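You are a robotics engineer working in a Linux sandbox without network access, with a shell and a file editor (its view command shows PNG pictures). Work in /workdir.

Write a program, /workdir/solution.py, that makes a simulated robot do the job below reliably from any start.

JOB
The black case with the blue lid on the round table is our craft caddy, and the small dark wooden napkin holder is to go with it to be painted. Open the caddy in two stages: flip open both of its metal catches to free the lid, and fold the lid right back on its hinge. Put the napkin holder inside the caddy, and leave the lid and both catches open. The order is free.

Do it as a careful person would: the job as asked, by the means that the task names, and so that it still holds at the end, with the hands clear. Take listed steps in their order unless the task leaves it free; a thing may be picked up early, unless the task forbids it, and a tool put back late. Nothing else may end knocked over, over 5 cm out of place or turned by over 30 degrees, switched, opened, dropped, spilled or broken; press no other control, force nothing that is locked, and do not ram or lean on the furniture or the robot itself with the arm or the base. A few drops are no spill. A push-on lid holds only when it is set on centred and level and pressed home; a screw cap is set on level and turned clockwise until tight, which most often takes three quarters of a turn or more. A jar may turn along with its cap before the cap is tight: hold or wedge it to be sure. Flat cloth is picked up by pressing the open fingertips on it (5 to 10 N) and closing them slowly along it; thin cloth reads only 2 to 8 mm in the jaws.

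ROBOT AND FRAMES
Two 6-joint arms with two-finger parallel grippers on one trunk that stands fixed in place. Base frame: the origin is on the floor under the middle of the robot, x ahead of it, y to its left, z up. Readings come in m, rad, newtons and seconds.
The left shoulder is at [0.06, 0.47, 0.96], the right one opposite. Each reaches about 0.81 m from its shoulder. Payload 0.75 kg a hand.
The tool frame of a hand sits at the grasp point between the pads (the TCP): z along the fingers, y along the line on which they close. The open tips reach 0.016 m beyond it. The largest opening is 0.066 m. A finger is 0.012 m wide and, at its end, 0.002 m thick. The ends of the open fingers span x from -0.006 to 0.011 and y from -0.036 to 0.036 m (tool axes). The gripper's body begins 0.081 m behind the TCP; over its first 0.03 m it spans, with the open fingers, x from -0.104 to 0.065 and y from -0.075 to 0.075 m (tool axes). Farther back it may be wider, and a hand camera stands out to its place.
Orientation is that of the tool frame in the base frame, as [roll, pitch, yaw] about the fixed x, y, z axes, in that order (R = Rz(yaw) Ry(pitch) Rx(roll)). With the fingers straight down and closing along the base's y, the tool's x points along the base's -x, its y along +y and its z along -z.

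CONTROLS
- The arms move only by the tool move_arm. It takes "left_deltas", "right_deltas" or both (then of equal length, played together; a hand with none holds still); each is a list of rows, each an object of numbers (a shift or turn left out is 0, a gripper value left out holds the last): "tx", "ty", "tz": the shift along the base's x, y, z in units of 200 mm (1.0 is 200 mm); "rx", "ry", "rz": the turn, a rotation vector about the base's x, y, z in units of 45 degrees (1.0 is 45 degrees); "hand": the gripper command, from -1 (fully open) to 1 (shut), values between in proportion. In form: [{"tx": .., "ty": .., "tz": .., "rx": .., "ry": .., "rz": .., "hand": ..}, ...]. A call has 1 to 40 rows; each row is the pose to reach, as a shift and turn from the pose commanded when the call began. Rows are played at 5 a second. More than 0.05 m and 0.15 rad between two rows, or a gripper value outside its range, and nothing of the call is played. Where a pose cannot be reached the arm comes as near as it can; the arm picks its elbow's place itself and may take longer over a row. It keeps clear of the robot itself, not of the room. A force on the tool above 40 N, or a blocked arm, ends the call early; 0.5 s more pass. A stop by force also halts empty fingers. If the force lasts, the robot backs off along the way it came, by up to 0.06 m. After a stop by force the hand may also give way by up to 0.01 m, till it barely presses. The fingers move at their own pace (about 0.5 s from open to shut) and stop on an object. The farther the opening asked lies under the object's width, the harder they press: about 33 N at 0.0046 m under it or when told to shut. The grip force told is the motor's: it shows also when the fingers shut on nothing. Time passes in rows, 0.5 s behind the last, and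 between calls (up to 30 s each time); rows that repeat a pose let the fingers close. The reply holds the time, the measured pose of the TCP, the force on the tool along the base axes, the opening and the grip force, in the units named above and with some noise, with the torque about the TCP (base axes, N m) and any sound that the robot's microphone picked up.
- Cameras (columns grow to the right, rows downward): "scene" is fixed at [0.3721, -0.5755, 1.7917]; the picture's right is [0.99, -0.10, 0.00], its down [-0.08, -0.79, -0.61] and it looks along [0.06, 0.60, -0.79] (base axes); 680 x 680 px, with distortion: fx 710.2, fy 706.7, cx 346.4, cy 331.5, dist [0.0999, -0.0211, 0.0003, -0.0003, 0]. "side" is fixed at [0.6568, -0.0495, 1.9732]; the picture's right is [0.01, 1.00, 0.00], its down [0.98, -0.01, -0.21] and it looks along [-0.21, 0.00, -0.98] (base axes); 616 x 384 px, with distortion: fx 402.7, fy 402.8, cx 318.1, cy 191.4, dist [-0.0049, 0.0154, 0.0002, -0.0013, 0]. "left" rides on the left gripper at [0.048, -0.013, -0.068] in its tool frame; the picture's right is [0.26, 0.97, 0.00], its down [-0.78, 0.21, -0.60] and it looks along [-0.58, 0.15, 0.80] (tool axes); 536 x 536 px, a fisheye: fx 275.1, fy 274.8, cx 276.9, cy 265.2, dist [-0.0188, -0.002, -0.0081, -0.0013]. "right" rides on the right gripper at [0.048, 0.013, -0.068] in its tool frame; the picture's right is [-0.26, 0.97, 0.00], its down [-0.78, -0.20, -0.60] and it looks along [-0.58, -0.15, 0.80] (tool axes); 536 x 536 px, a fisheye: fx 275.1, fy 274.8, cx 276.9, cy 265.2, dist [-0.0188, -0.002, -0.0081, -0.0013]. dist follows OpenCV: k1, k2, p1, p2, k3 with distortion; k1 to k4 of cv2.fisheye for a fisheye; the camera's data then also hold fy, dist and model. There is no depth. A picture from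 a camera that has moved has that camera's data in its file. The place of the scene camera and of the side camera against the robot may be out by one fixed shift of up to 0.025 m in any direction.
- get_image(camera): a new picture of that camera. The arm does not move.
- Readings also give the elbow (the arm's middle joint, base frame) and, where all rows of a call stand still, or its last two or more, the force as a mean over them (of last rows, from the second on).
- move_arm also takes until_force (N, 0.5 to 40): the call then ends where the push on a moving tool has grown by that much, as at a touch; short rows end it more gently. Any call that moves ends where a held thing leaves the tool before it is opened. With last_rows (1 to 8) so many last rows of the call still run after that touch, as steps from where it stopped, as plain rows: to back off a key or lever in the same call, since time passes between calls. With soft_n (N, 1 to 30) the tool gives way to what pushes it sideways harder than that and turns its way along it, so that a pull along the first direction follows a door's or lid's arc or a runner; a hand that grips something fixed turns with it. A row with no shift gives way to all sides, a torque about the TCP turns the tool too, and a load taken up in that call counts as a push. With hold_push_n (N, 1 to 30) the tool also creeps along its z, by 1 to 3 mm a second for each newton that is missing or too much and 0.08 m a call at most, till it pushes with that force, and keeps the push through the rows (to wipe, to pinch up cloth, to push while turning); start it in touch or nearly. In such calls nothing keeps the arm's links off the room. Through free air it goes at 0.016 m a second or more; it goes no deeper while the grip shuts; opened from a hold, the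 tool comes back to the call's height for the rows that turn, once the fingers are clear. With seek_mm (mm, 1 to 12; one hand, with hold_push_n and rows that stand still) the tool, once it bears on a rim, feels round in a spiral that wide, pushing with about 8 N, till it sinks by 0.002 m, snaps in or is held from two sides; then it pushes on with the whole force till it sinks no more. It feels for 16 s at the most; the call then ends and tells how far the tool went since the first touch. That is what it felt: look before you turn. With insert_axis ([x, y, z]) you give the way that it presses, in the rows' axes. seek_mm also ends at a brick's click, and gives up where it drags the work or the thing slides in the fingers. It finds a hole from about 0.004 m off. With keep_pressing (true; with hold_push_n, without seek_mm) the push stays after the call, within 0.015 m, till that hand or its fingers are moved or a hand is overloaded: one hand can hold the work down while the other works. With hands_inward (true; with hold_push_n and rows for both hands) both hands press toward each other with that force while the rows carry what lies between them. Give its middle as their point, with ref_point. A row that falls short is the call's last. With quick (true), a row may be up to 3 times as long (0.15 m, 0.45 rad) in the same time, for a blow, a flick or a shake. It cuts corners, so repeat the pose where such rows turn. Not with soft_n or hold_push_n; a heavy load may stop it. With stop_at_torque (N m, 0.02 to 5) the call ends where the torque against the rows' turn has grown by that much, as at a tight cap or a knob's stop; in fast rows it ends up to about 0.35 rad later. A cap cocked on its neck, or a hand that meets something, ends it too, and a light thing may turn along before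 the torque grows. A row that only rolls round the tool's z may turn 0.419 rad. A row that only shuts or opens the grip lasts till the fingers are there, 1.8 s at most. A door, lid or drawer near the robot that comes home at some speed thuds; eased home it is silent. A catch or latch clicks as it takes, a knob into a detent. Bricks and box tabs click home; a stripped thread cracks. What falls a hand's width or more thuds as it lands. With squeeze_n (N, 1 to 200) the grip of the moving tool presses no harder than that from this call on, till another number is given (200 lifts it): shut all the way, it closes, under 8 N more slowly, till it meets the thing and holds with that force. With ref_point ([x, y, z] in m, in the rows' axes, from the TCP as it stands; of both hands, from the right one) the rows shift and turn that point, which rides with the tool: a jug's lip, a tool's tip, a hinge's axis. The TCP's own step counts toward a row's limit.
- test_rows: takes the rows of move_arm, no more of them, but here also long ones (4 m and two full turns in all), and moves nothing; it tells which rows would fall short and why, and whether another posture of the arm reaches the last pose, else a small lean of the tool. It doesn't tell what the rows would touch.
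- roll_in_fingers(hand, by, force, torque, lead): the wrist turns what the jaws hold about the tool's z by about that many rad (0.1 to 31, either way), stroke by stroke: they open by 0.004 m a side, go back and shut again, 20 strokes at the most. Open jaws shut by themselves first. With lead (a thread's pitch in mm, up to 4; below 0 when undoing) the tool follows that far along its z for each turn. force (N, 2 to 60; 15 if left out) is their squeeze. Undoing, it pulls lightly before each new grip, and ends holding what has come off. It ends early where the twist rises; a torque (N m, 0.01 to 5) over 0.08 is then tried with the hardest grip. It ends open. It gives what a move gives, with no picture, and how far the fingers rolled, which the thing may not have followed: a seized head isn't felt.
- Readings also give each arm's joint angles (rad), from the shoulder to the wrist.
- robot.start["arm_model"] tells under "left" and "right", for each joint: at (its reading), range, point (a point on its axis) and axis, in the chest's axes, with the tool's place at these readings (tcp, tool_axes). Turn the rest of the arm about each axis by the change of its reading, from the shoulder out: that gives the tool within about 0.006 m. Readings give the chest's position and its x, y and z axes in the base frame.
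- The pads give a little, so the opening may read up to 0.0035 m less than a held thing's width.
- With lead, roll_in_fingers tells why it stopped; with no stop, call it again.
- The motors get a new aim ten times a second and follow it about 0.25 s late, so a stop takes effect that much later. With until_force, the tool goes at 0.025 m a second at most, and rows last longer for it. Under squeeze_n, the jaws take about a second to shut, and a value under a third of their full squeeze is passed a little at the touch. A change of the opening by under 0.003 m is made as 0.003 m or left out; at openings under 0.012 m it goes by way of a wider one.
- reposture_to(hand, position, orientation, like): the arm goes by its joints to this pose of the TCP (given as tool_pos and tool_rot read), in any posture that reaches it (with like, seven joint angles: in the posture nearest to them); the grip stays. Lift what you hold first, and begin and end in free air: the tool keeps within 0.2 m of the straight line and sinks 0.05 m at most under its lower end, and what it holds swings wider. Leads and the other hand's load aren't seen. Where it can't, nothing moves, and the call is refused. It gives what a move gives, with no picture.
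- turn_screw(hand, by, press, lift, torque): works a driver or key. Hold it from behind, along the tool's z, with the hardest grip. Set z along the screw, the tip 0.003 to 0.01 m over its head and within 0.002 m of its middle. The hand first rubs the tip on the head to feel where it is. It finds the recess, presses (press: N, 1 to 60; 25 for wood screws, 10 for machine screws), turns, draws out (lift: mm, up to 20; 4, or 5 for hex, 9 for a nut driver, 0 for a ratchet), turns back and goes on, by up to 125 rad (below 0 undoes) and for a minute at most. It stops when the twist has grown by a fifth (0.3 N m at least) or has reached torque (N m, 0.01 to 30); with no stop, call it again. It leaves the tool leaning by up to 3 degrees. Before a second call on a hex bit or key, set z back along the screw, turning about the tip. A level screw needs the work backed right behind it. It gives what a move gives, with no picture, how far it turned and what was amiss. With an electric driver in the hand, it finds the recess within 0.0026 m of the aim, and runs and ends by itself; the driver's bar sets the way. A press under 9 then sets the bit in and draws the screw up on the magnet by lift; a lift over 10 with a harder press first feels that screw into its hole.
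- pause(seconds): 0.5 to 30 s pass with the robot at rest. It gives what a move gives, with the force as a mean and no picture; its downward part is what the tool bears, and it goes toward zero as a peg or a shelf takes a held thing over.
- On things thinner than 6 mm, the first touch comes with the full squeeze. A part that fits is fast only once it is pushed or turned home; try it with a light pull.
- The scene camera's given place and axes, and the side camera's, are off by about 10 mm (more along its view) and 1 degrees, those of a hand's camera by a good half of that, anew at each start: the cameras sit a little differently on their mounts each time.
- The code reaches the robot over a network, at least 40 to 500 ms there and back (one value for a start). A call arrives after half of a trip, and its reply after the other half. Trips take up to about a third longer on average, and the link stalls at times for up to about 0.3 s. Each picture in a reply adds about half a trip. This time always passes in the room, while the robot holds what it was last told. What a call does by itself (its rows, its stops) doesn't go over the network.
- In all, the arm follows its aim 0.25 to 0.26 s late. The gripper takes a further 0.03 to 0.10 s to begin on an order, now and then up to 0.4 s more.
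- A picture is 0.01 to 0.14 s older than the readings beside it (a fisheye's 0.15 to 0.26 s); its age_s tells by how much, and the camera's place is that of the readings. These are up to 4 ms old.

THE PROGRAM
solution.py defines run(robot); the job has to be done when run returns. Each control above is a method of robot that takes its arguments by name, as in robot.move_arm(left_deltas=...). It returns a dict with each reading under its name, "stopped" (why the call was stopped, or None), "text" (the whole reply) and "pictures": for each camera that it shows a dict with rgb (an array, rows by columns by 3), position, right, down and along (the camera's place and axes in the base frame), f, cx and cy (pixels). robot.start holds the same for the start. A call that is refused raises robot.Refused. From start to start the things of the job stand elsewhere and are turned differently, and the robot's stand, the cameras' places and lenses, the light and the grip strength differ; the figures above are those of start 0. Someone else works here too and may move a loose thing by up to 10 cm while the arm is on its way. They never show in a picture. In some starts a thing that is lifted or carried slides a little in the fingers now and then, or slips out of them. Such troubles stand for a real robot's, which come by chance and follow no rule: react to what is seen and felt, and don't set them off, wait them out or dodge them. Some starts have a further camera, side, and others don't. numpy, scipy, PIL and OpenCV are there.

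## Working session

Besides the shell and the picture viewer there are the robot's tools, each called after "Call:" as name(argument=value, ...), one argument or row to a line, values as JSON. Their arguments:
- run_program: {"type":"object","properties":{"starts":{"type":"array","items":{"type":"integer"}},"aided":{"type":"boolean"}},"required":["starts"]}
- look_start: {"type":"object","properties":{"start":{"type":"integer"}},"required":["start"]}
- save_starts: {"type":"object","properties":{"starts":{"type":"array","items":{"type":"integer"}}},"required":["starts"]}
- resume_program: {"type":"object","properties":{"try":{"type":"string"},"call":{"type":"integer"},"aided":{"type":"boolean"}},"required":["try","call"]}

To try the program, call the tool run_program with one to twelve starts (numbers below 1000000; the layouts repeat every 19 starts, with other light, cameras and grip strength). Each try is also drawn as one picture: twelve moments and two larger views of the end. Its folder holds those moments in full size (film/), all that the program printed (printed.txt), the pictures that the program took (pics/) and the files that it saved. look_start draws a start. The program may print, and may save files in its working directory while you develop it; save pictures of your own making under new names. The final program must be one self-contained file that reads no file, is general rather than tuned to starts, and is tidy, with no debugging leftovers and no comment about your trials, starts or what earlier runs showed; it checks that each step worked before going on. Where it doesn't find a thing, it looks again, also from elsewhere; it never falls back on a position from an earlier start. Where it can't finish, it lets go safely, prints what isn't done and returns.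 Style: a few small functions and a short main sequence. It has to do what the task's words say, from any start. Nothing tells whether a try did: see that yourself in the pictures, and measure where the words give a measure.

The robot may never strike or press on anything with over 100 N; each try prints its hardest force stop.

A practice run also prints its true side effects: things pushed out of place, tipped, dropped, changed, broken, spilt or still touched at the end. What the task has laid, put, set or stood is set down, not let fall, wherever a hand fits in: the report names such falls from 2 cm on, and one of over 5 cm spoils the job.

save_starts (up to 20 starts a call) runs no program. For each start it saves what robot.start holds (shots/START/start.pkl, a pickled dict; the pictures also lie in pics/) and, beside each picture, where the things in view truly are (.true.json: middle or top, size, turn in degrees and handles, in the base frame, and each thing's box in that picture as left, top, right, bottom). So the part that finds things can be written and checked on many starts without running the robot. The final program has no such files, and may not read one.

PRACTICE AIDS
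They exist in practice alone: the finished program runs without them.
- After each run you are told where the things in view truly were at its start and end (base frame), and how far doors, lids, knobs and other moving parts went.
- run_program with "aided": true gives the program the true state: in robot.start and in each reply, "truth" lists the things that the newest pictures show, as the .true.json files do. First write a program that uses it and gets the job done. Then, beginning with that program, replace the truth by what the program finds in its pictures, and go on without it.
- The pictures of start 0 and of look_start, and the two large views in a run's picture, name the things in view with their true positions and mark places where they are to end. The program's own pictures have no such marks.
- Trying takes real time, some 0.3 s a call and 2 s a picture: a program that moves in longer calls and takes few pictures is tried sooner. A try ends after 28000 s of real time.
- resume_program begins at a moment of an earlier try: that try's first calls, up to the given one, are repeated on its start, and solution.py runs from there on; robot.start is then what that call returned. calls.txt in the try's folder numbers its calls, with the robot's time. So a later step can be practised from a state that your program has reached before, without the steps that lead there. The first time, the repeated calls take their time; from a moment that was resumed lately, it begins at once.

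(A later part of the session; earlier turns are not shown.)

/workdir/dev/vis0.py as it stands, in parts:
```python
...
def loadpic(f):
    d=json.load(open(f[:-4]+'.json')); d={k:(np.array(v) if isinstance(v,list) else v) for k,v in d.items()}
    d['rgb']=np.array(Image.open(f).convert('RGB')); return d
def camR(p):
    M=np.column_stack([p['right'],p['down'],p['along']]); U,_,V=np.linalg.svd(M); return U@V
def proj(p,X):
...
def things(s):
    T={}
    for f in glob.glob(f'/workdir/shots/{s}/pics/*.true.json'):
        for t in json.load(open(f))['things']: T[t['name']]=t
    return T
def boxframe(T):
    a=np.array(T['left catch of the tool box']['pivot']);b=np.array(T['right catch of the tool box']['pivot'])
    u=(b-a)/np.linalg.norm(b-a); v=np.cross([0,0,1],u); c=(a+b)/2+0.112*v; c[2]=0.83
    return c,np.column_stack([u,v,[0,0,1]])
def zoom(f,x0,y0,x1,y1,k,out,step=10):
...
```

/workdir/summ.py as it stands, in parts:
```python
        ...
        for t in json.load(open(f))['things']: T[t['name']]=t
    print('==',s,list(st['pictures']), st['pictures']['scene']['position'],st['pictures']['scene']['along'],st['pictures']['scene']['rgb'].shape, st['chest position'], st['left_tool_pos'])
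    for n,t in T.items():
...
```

View /workdir/view/a.png

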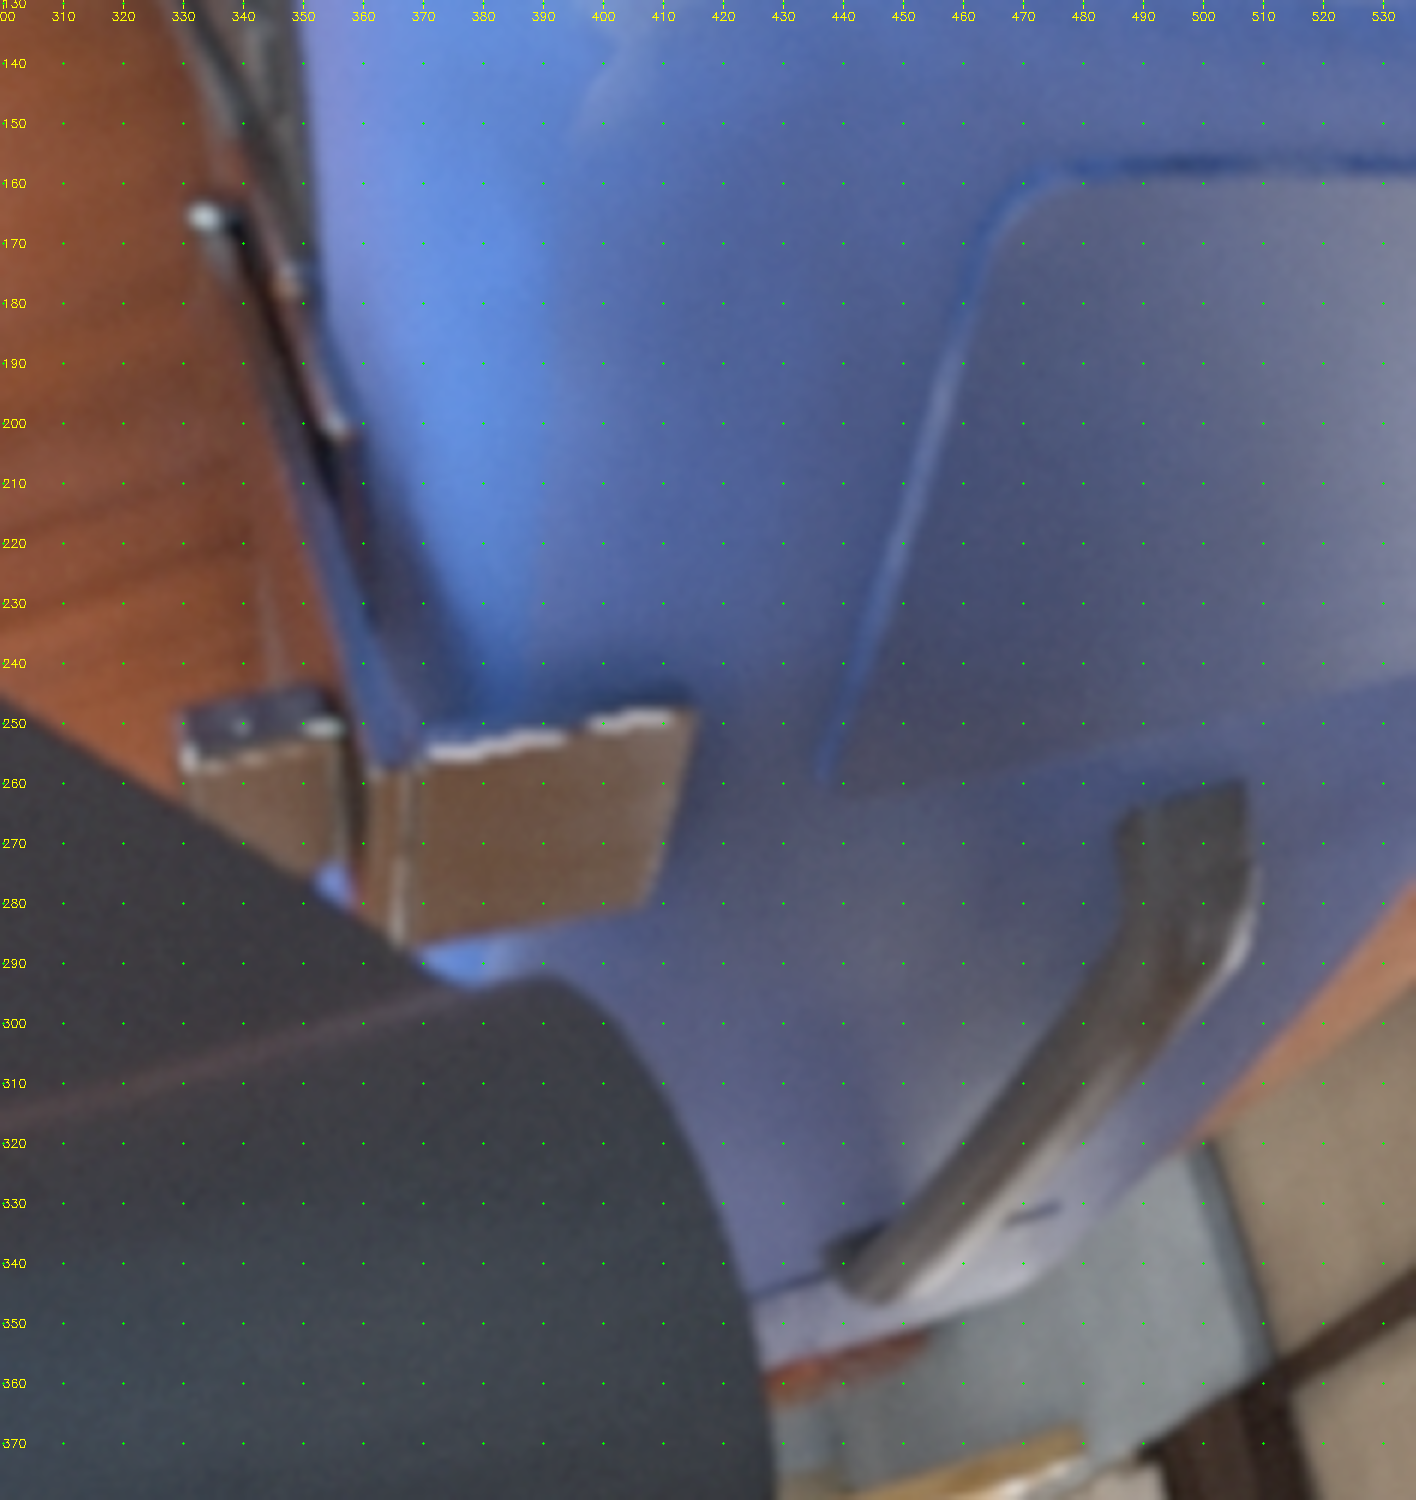

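```bash
cd /workdir/dev && cat > trk0.py <<'E'
from vis0 import *
from scipy.spatial import ConvexHull
from scipy.ndimage import map_coordinates
import itertools
BLUE,METAL,DARK,SKIP,BACK=2,1,0,9,-1
class Solid:
    def __init__(s,pts,kind):
        pts=np.asarray(pts,float); h=ConvexHull(pts); s.pts=pts; s.kind=kind; s.planes=h.equations; s.mid=pts.mean(0)
        e=[(i,j,*np.delete(h.simplices[i],k)) for i in range(len(h.simplices)) for k,j in enumerate(h.neighbors[i]) if i<j]
        s.edges=np.array(e); s.uniq=np.unique(h.equations.round(7),axis=0)
    def outline(s,eye,gap):
        front=s.planes[:,:3]@eye+s.planes[:,3]>0
        e=s.edges[front[s.edges[:,0]]!=front[s.edges[:,1]]]
        P,N=[],[]
        for a,b in zip(s.pts[e[:,2]],s.pts[e[:,3]]):
            n=np.cross(a-eye,b-eye); ang=np.linalg.norm(n)/np.linalg.norm(a-eye)/np.linalg.norm(b-eye); n/=np.linalg.norm(n)
            if n@(a-s.mid)<0:n=-n
            k=max(1,int(round(ang/gap))); t=(np.arange(k)+.5)/k
            P.append(a+t[:,None]*(b-a)); N.append(np.tile(n,(k,1)))
        return np.vstack(P),np.vstack(N)
    def hit(s,eye,D):
        den=D@s.uniq[:,:3].T; num=-(s.uniq[:,:3]@eye+s.uniq[:,3])
        t=num/np.where(np.abs(den)<1e-12,1e-12,den)
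        a=np.where(den<0,t,0).max(1); b=np.where(den>=0,t,np.inf).min(1)
        return np.where(a<b,a,np.inf)
def block(u,v,z): return np.array(list(itertools.product(u,v,z)),float)
def ring(a,b,r,z,n=4):
    t=np.linspace(0,np.pi/2,n)
    return np.array([(su*(a-r+r*np.cos(x)),sv*(b-r+r*np.sin(x)),z) for su in(-1,1) for sv in(-1,1) for x in t])
def first(solids,eye,D):
    T=np.array([s.hit(eye,D) for s in solids]); i=T.argmin(0); t=T.min(0)
    return np.where(np.isfinite(t),np.array([s.kind for s in solids])[i],BACK),np.where(np.isfinite(t),i,-1)
def edgepts(solids,eye,f,gap=5):
    P,N,S,I=[],[],[],[]
    for i,s in enumerate(solids):
        if s.kind==SKIP: continue
        p,n=s.outline(eye,gap/f); d=np.linalg.norm(p-eye,axis=1)[:,None]/f
        ki,ii=first(solids,eye,p-0.3*d*n-eye); ki2,_=first(solids,eye,p-2.5*d*n-eye); ko,_=first(solids,eye,p+.3*d*n-eye); ko2,_=first(solids,eye,p+3*d*n-eye)
        ok=(ii==i)&(ki2==ki)&(ko==ko2)&(ko!=SKIP)&(ko!=ki)&((ki==BLUE)|(ko==BLUE)|((ki==DARK)&(ko==BACK)))
        P.append(p[ok]);N.append(n[ok]);S.append(np.sign(ki-ko)[ok]);I.append(np.full(ok.sum(),i))
    return np.vstack(P),np.vstack(N),np.concatenate(S),np.concatenate(I)
def feature(pic):
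    a=pic['rgb'].astype(np.float32); return a[...,2]-a[...,0]
def measure(pic,g,solids,R,t,K,gap=5):
    # R,t: box->camera
    eye=-R.T@t; P,N,S,I=edgepts(solids,eye,pic['f'],gap)
    X=P@R.T+t; n=N@R.T; d=np.linalg.norm(X,axis=1)/pic['f']
    s=np.arange(-K-3,K+4)
    px=proj(pic,(X[:,None]+s[None,:,None]*(n*d[:,None])[:,None]).reshape(-1,3))
    val=map_coordinates(g,[px[:,1],px[:,0]],order=1,cval=np.nan).reshape(len(X),-1)*S[:,None]
    ker=np.array([.5,1,1,0,-1,-1,-.5])/2.5
    step=np.nan_to_num(np.stack([val[:,i:i+7]@ker for i in range(2*K+1)],1))
    sc=np.minimum(step,60+0.2*step)*(1-0.5*(np.arange(-K,K+1)/K)**2); j=sc.argmax(1)
    jj=np.clip(j,1,2*K-1); r=np.arange(len(j)); a,b,c=step[r,jj-1],step[r,jj],step[r,jj+1]
    off=jj-K+np.clip((a-c)/(2*np.minimum(a+c-2*b,-1e-6)),-1,1)
    ok=(b>14)&(j==jj)
    return P,X,n,d,off,ok,I
def refine(pic,solids,R,t,Ks=(20,12,8,5,3,3),sig=(0.03,0.08)):
    g=feature(pic); tot=np.zeros(6)
    for K in Ks:
        P,X,n,d,off,ok,I=measure(pic,g,solids,R,t,K)
        J=np.hstack([np.cross(X,n),n])[ok]/d[ok,None]; y=off[ok]
        L=np.diag(1/np.array([sig[1]]*3+[sig[0]]*3)**2); x=np.zeros(6)
        for it in range(8):
            sg=max(0.7,K*0.6**it*0.7); w=1/(1+((y-J@x)/sg)**2)**2/sg**2*0.2
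            x=np.linalg.solve(J.T@(w[:,None]*J)+L,J.T@(w*y)-L@tot)
        tot+=x; Q=Rot.from_rotvec(x[:3]).as_matrix(); R,t=Q@R,Q@t+x[3:]
    res=y-J@x
    return R,t,dict(n=len(P),inl=int((np.abs(res)<1.2).sum()),med=float(np.median(np.abs(res))))
def draw(pic,solids,R,t,k=2):
    im=cv2.resize(pic['rgb'],None,fx=k,fy=k,interpolation=cv2.INTER_CUBIC)
    P,X,n,d,off,ok,I=measure(pic,feature(pic),solids,R,t,4)
    for p,o,good in zip(proj(pic,X),off,ok):
        if np.isfinite(p).all() and abs(p).max()<2000: cv2.circle(im,tuple(((p+.5)*k*16-8).astype(int)),20,(0,255,0) if good and abs(o)<1.2 else (255,255,0) if good else (255,0,0),-1,cv2.LINE_AA,4)
    return im
P0=dict(a=0.203,b=0.106,r=0.015,z0=0.124,h=0.182,dr=0.006,rho=0.012,cw=0.0165,ctop=0.190,cin=-0.082,cout=-0.114,tw=0.012,tout=-0.133,hw=0.011,hz=0.208,hu=0.062,hu2=0.08,hth=0.008,ba=0.186,bb=0.094,ba2=0.2,bb2=0.104,br=0.015,lipw=0.036,lipv=-0.111)
def model(q):
    a,b,r,h,dr,rho=[q[k] for k in'a b r h dr rho'.split()]
    lid=[ring(a,b,r,q['z0'])]+[ring(a-dr-rho*(1-np.cos(x)),b-dr-rho*(1-np.cos(x)),r,h-rho+rho*np.sin(x)) for x in np.linspace(0.1,np.pi/2,4)]
    S=[Solid(np.vstack(lid),BLUE),Solid(np.vstack([ring(q['ba'],q['bb'],q['br'],0),ring(q['ba2'],q['bb2'],q['br'],0.123)]),DARK)]
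    S.append(Solid(block([-q['lipw'],q['lipw']],[q['lipv'],-0.1],[0.127,0.133]),BLUE))
    for u in(-0.112,0.112):
        w=q['cw']
        S+=[Solid(block([u-w,u+w],[q['cout'],q['cout']+0.004],[0.102,q['ctop']]),METAL),Solid(block([u-w,u+w],[q['cout'],q['cin']],[q['ctop']-0.003,q['ctop']]),METAL),Solid(block([u-q['tw'],u+q['tw']],[q['tout'],q['cout']],[0.170,0.176]),METAL),Solid(block([u-0.024,u+0.024],[-0.111,-0.1],[0.092,0.138]),SKIP)]
    hv=[-q['hw'],q['hw']]
    S.append(Solid(block([-q['hu'],q['hu']],hv,[q['hz']-q['hth'],q['hz']]),METAL))
    for sg in(-1,1):
        S.append(Solid(np.vstack([block([sg*q['hu']],hv,[q['hz']-q['hth'],q['hz']]),block([sg*q['hu2'],sg*(q['hu2']-0.008)],hv,[h])]),METAL))
    return S
def initial(pic,c,B):
    C=camR(pic); return C.T@B,C.T@(c-pic['position'])
E
cat > t1.py <<'E'
from trk0 import *
import time
S=model(P0); ims=[]
for s in [10,14,4,8]:
    st=pickle.load(open(f'../shots/{s}/start.pkl','rb')); c,B=boxframe(things(s)); pic=st['pictures']['scene']
    t0=time.time(); R,t,q=refine(pic,S,*initial(pic,c,B),Ks=(30,20,12,8,5,3,3),sig=(0.03,0.02)); print(q,time.time()-t0,camR(pic)@t+pic['position']-c)
    im=draw(pic,S,R,t); m=(proj(pic,R@[0,0,0.12]+t)[0]*2).astype(int); im=np.pad(im,((500,500),(500,500),(0,0))); ims.append(im[m[1]+150:m[1]+850,m[0]+50:m[0]+950])
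Image.fromarray(np.vstack([np.hstack(ims[:2]),np.hstack(ims[2:])])).save('../view/a.png')
E
python3 t1.py
```

```text
{'n': 348, 'inl': 196, 'med': 0.6786899772632304} 0.13644099235534668 [ 0.0082 -0.0057  0.0204]
{'n': 384, 'inl': 191, 'med': 0.549832453444514} 0.13895654678344727 [0.0027 0.0165 0.0085]
{'n': 344, 'inl': 163, 'med': 0.8921676116744244} 0.13270783424377441 [-0.0017  0.0194  0.0066]
{'n': 285, 'inl': 161, 'med': 0.3829195704935654} 0.1288008689880371 [ 0.0091 -0.0106  0.02  ]
```

View /workdir/view/a.png

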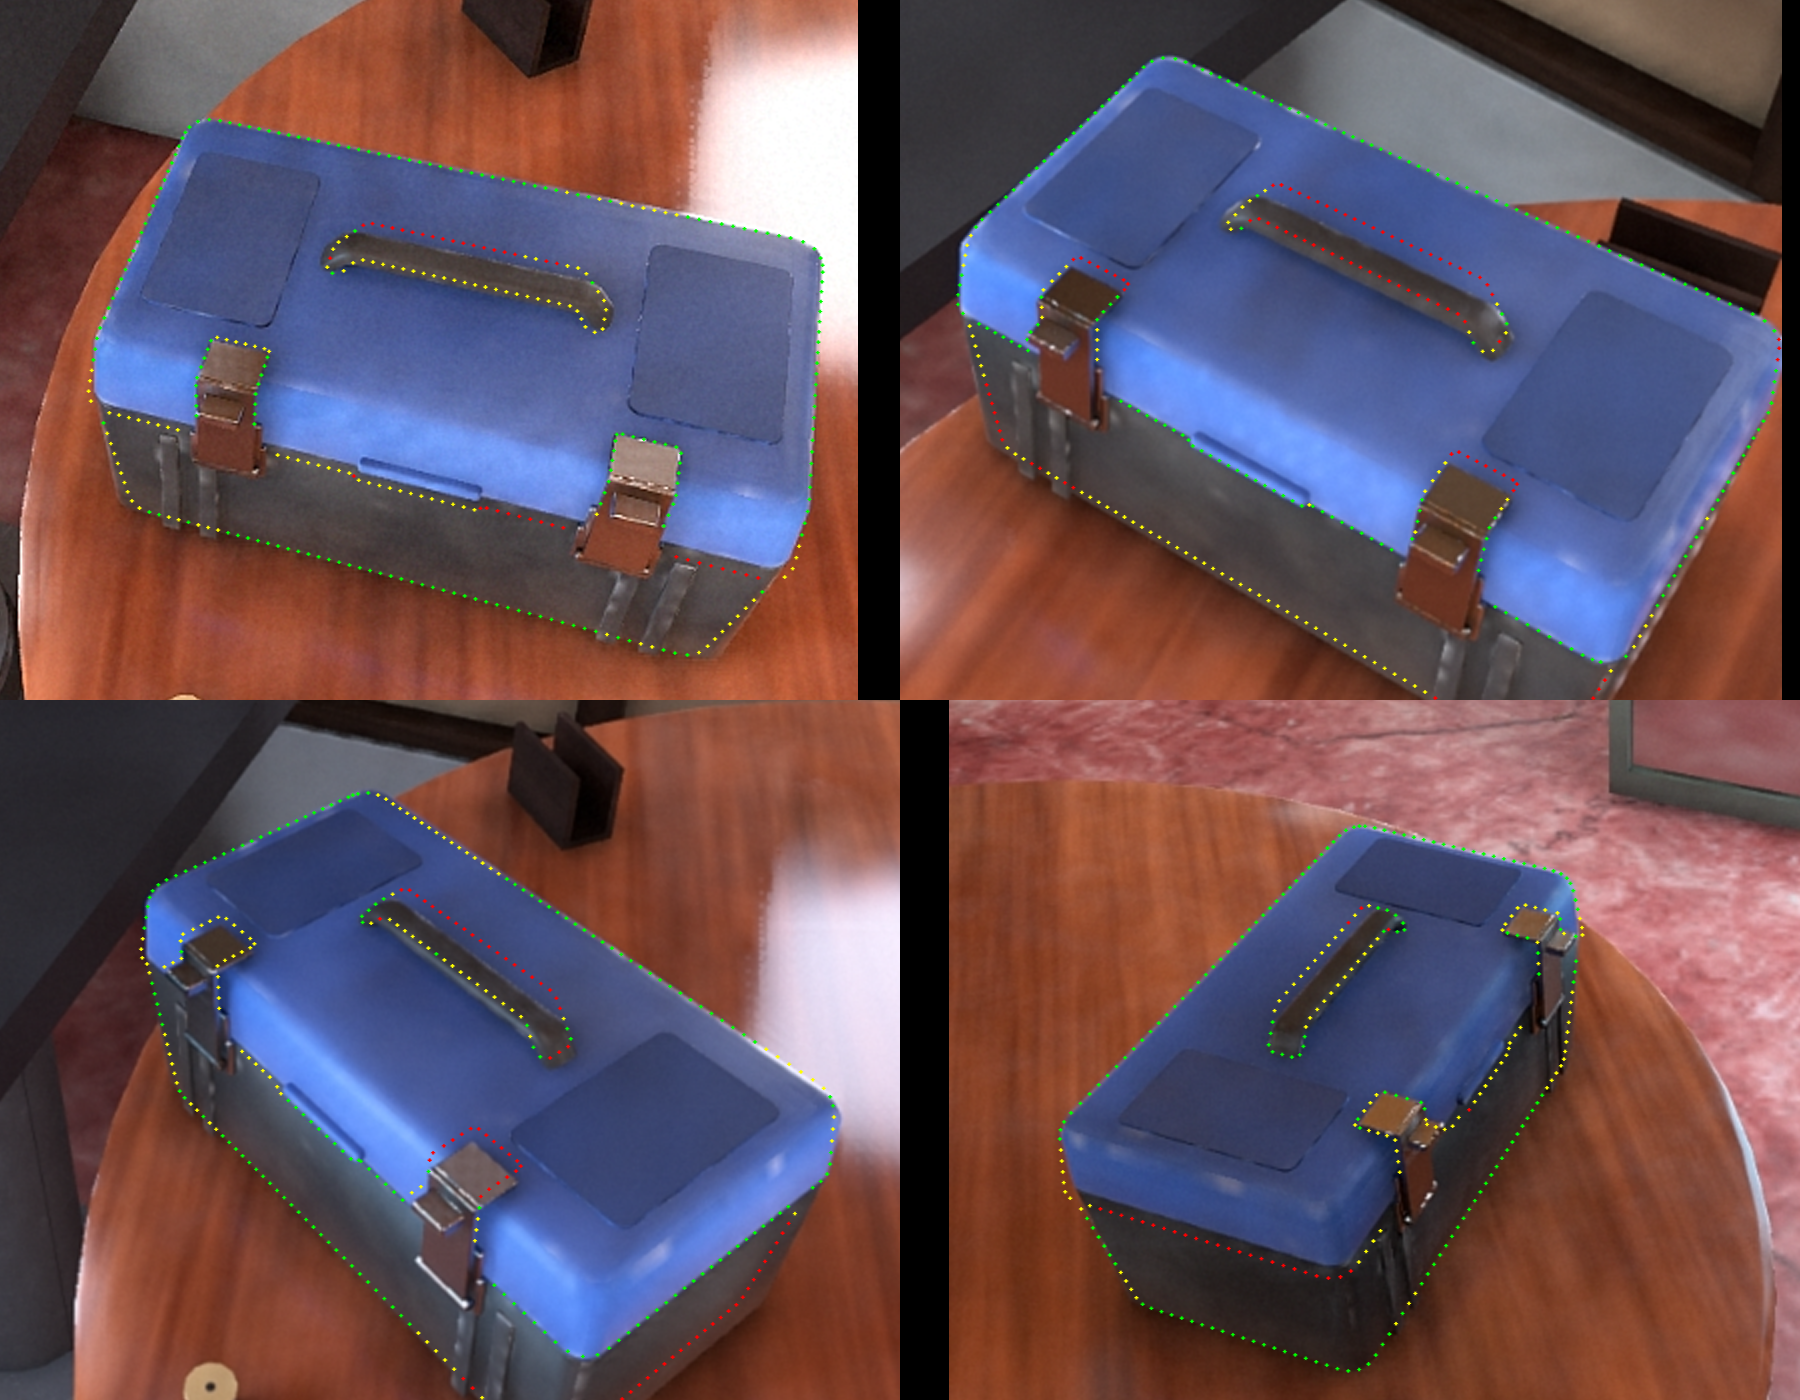

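```bash
cd /workdir/dev && cat > ba.py <<'E'
from trk0 import *
import sys
views=[]
for s in range(19):
    st=pickle.load(open(f'../shots/{s}/start.pkl','rb')); c,B=boxframe(things(s))
    for cam in['scene','side']:
        pic=st['pictures'][cam]; views.append([pic,*initial(pic,c,B),(0.02,0.02)])
c,B=boxframe(things(10))
for n in['002','005','008','011','015']:
    pic=loadpic(f'../runs/002_start10/pics/{n}_right.png'); views.append([pic,*initial(pic,c,B),(0.012,0.08)])
q=dict(P0); q.update(h=0.178,ctop=0.184,hz=0.2,ba=0.19,bb=0.097)
keys=[k for k in q if k not in('z0',)]
S=model(q)
for v in views: v[1],v[2],_=refine(v[0],S,v[1],v[2],Ks=(30,20,12,8,5),sig=v[3])
def bary(sol,P):
    # express each point by its edge's ends
    A,Bb=sol.pts[sol.edges[:,2]],sol.pts[sol.edges[:,3]]; d=Bb-A
    t=np.clip(np.einsum('pek,ek->pe',P[:,None]-A,d)/(d*d).sum(1),0,1); e=np.linalg.norm(A+t[...,None]*d-P[:,None],axis=2).argmin(1)
    return sol.edges[e,2],sol.edges[e,3],t[np.arange(len(P)),e]
for it,K in enumerate([8,8,6,6,5,4,4,3,3,3]):
    S=model(q); dS=[[(b.pts-a.pts)/1e-4 for a,b in zip(S,model({**q,k:q[k]+1e-4}))] for k in keys]
    rows=[]
    for pic,R,t,_ in views:
        P,X,n,d,off,ok,I=measure(pic,feature(pic),S,R,t,K,gap=3)
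        Jq=np.zeros((len(P),len(keys))); N=n@R
        for i in set(I):
            m=I==i; ia,ib,tt=bary(S[i],P[m])
            for k in range(len(keys)): Jq[m,k]=((dS[k][i][ia]*(1-tt[:,None])+dS[k][i][ib]*tt[:,None])*N[m]).sum(1)/d[m]
        rows.append((np.hstack([np.cross(X,n),n])[ok]/d[ok,None],Jq[ok],off[ok]))
    xq=np.zeros(len(keys)); xs=[np.zeros(6) for _ in views]
    for j in range(8):
        sg=max(0.8,K*0.7**j); H=np.eye(len(keys))/0.003**2; g=np.zeros(len(keys)); keep=[]
        for (J,Jq,y),x in zip(rows,xs):
            w=1/(1+((y-J@x-Jq@xq)/sg)**2)**2
            A=np.linalg.inv(J.T@(w[:,None]*J)+np.eye(6)/0.02**2); C=J.T@(w[:,None]*Jq); b=J.T@(w*y)
            H+=Jq.T@(w[:,None]*Jq)-C.T@A@C; g+=Jq.T@(w*y)-C.T@A@b; keep.append((A,C,b))
        xq=np.linalg.solve(H,g); xs=[A@(b-C@xq) for A,C,b in keep]
    for k,x in zip(keys,xq): q[k]+=x
    for v,x in zip(views,xs):
        Q=Rot.from_rotvec(x[:3]).as_matrix(); v[1],v[2]=Q@v[1],Q@v[2]+x[3:]
    print(it,np.median(np.abs(np.concatenate([y-J@x-Jq@xq for (J,Jq,y),x in zip(rows,xs)]))))
print({k:round(float(v),4) for k,v in q.items()}); print(dict(zip(keys,np.sqrt(np.diag(np.linalg.inv(H))).round(4).tolist())))
pickle.dump(q,open('q.pkl','wb')); S=model(q)
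ims=[draw(v[0],S,v[1],v[2],k=2)[150:950,100:1000] for v in (views[-5],views[-4],views[-3],views[-1])]
Image.fromarray(np.vstack([np.hstack(ims[:2]),np.hstack(ims[2:])])).save('../view/a.png')
for pic,R,t,_ in views[-5:]:
    eye=c+B@(-R.T@t); print(eye-pic['position'],np.degrees(Rot.from_matrix(B@R.T@camR(pic).T).as_rotvec()))
E
time python3 ba.py
```

```text
0 0.17347783053113475
1 0.15775692073248948
2 0.15302818427704556
3 0.1533870042978832
4 0.15312042652164934
5 0.1519654072896425
6 0.15190881534252082
7 0.1506997837334247
8 0.15100362347189478
9 0.15098209134873725
{'a': 0.2, 'b': 0.1039, 'r': 0.0137, 'z0': 0.124, 'h': 0.1791, 'dr': 0.0018, 'rho': 0.0146, 'cw': 0.0163, 'ctop': 0.1844, 'cin': -0.0846, 'cout': -0.1168, 'tw': 0.0103, 'tout': -0.131, 'hw': 0.0103, 'hz': 0.1946, 'hu': 0.0681, 'hu2': 0.0841, 'hth': 0.0067, 'ba': 0.1933, 'bb': 0.0971, 'ba2': 0.1995, 'bb2': 0.1037, 'br': 0.0128, 'lipw': 0.0339, 'lipv': -0.1102}
{'a': 0.0001, 'b': 0.0001, 'r': 0.0002, 'h': 0.0002, 'dr': 0.0001, 'rho': 0.0004, 'cw': 0.0001, 'ctop': 0.0002, 'cin': 0.0001, 'cout': 0.0002, 'tw': 0.0003, 'tout': 0.0003, 'hw': 0.0001, 'hz': 0.0002, 'hu': 0.0004, 'hu2': 0.0001, 'hth': 0.0002, 'ba': 0.0002, 'bb': 0.0002, 'ba2': 0.0004, 'bb2': 0.0004, 'br': 0.0004, 'lipw': 0.0002, 'lipv': 0.0001}
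[-0.002  -0.0053  0.0053] [-2.5656 -0.4784 -1.1765]
[-0.001  -0.0077  0.0024] [-2.8661  0.0074  0.047 ]
[-0.0065  0.0024 -0.0026] [-1.3746 -1.1329 -0.1706]
[-0.0065  0.0031 -0.0016] [-1.671  -0.9574  0.0049]
[-0.0011 -0.0068  0.0018] [-2.7549  0.0934 -0.4527]
real	0m16.262s
user	0m16.355s
sys	0m0.084s
```

View /workdir/view/a.png

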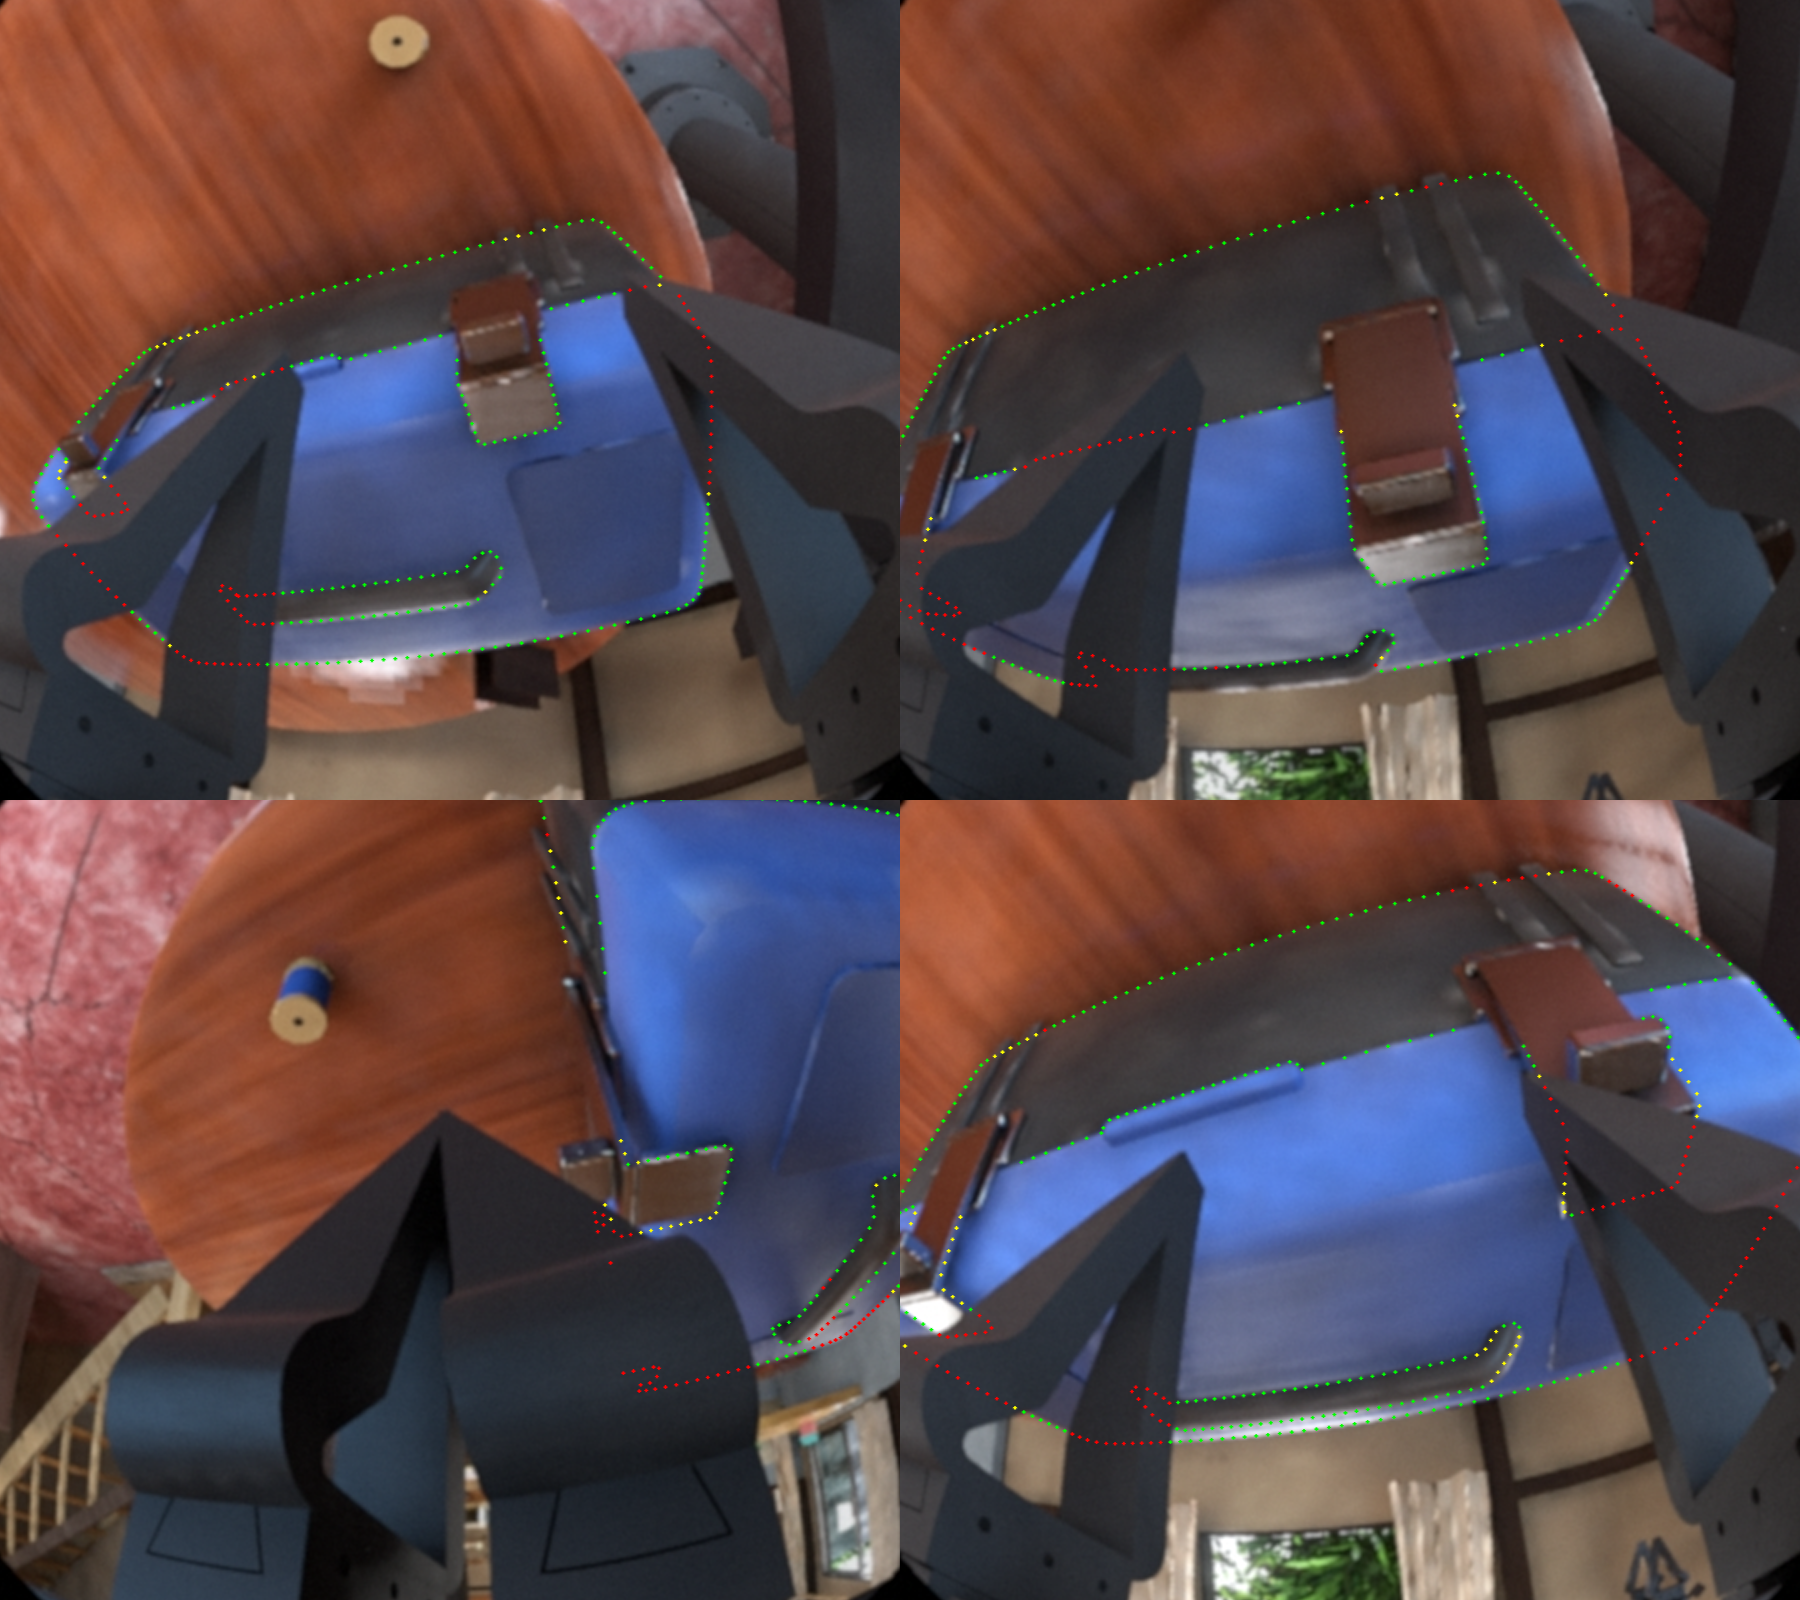

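```bash
cd /workdir/dev && python3 -c "
from vis0 import *
zoom('../runs/002_start10/pics/000_right.png',0,180,536,536,3,'../view/a.png',step=20)
ims=[]
for s in range(8):
    for h in ['left','right']:
        st=pickle.load(open(f'../shots/{s}/start.pkl','rb')); ims.append(st['pictures'][h]['rgb'][160:400,60:500])
Image.fromarray(np.vstack([np.hstack(ims[i:i+4]) for i in range(0,16,4)])).save('../view/b.png')
"
```

```text
(no output)
```

View /workdir/view/a.png

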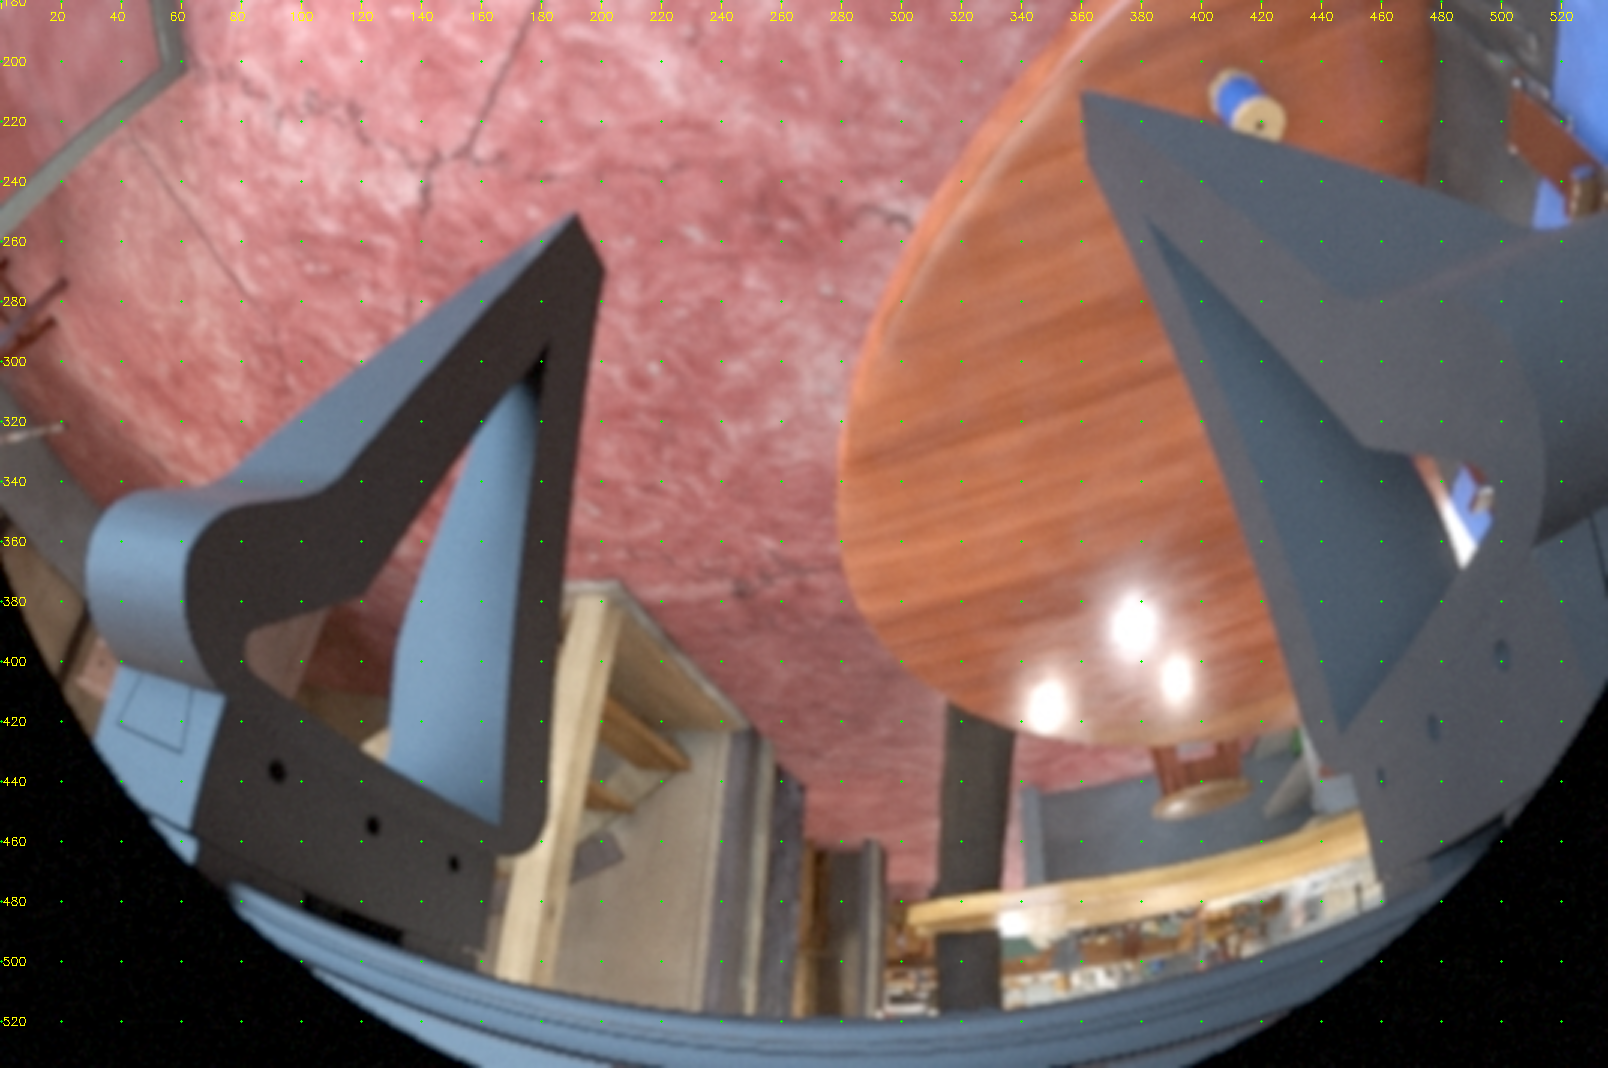

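View /workdir/view/b.png

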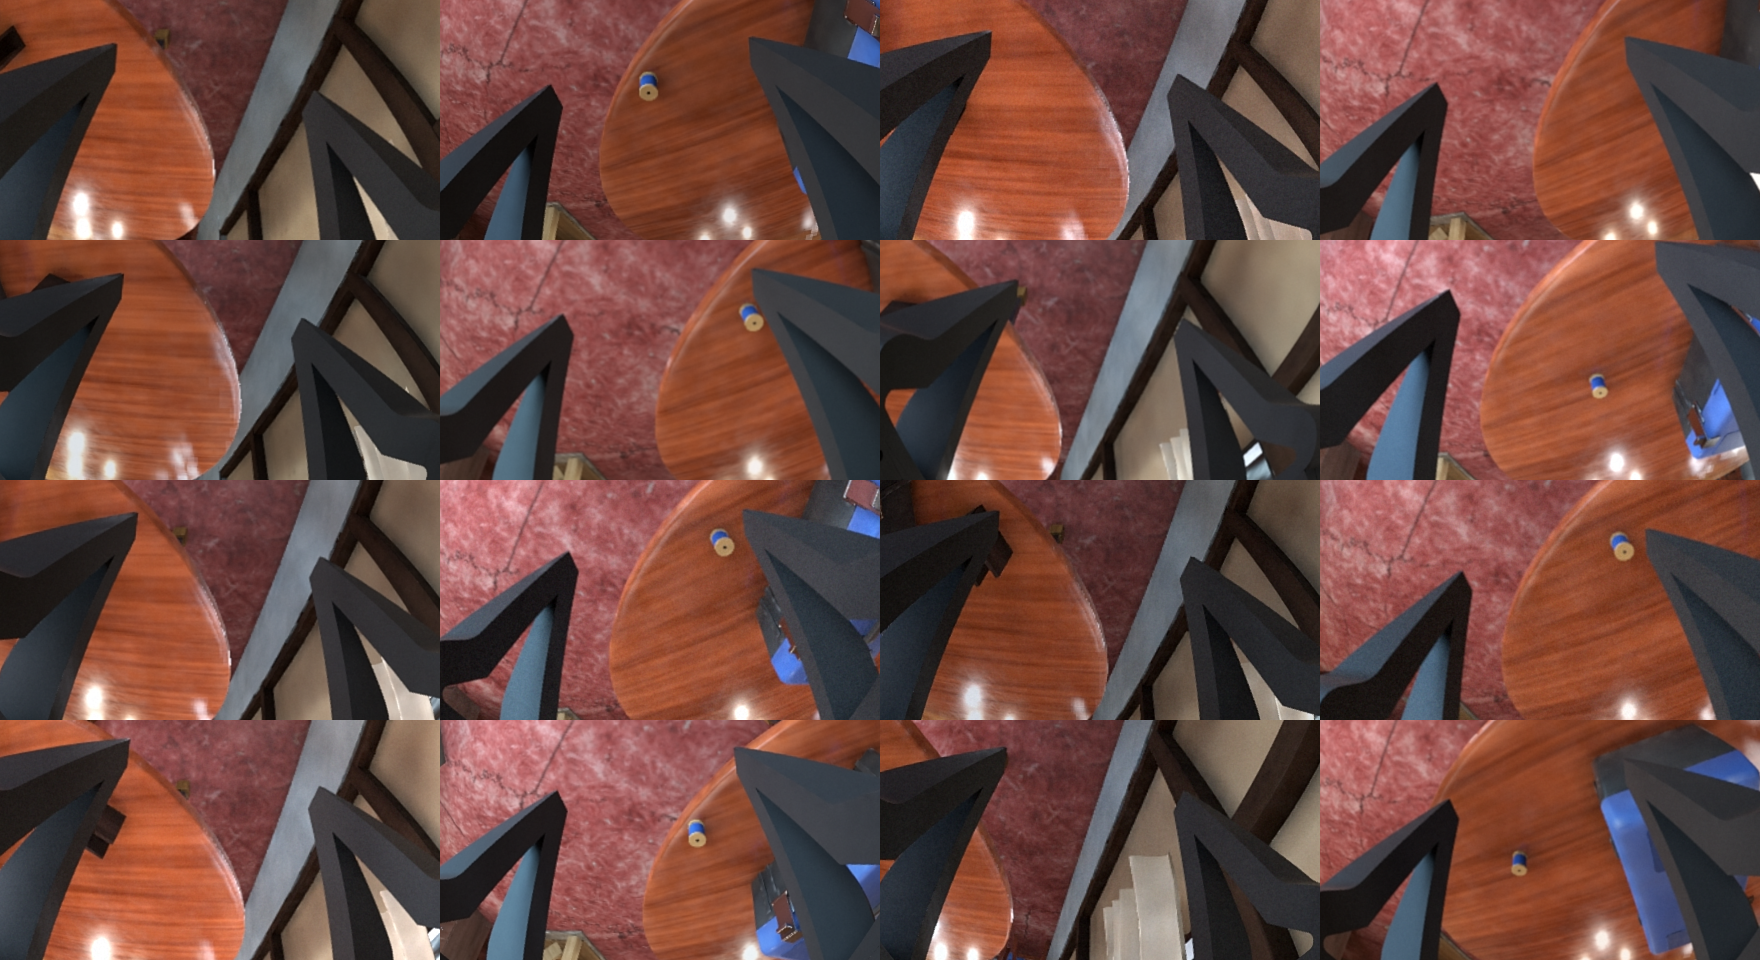

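```bash
cd /workdir/dev && cat > t2.py <<'E'
from vis0 import *
st=pickle.load(open('../shots/10/start.pkl','rb')); p=st['pictures']['right']
Rt=Rot.from_euler('xyz',st['right_tool_rot']).as_matrix(); C=Rt.T@camR(p); e=Rt.T@(p['position']-st['right_tool_pos'])
pairs=dict(A=((191.5,250.5),(360,210)),B=((201.5,270),(362,232)),D=((108,343),(452,279)),h1=((121,378),(455,329)),h2=((182.5,294),(382,251)),h3=((166,455),(446,424)),o1=((92,437),(500,397)),o2=((124,455),(478,422)),o3=((151,467),(460,438)),bump=((61,370),(514,335)),base=((74,412),(511,365)),cend=((166,465),(450,438)))
def res(x):
    out=[];CC=Rot.from_rotvec(x[1:4]).as_matrix()@C; ee=e+[0,x[0],0]
    for i,(a,b) in enumerate(pairs.values()):
        X=np.array([[x[4+2*i],s*0.033,x[5+2*i]] for s in(-1,1)])
        out+=list((proj(p,(X-ee)@CC)-[a,b]).ravel())
    return np.r_[out,x[1:4]/0.01]
r=least_squares(res,np.r_[0,0,0,0,np.tile([0,-0.02],len(pairs))],loss='soft_l1'); print(r.x[:4],r.fun.round(1))
off=r.x[4:6]-[0.0,0.016]
for i,k in enumerate(pairs): print(k,r.x[4+2*i:6+2*i])
CC=Rot.from_rotvec(r.x[1:4]).as_matrix()@C; ee=e+[0,r.x[0],0]
for k,(a,b) in dict(E=((78,337),(505,256))).items():
    q=least_squares(lambda x:(proj(p,(np.array([[x[0],-x[1],x[2]],x])-ee)@CC)-[a,b]).ravel(),[0.01,0.05,-0.03]); print(k,q.x,q.fun)
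E
python3 t2.py
```

```text
[-0.0013 -0.0066  0.     -0.0022] [ 0.6 -0.2  8.3 -0.2  0.4 -0.7  8.2  0.3  0.1 -0.9  0.3  0.5  0.6  1.   0.6 -1.   0.7 -0.2  6.  -0.2  0.1  0.   0.1 -0.  -0.9 -0.1 -1.   0.2 -0.8  0.3 -1.4 -0.1 -0.4  0.6 -0.7 -0.4  0.2 23.2  0.1
 -1.  -1.2  1.8 -1.5 -0.5 -0.5  1.6 -1.  -0.8 -0.7  0.  -0.2]
A [0.0022 0.0167]
B [-0.0072  0.0168]
D [ 0.0166 -0.0384]
h1 [ 0.0093 -0.043 ]
h2 [-0.0018 -0.0034]
h3 [-0.0124 -0.0537]
o1 [ 0.0125 -0.059 ]
o2 [ 0.0028 -0.0591]
o3 [-0.007 -0.059]
bump [ 0.022  -0.0549]
base [ 0.0182 -0.0569]
cend [-0.0129 -0.057 ]
E [ 0.0145  0.0497 -0.0343] [ 0.0916  1.0246 -0.2347 -0.7645]
```

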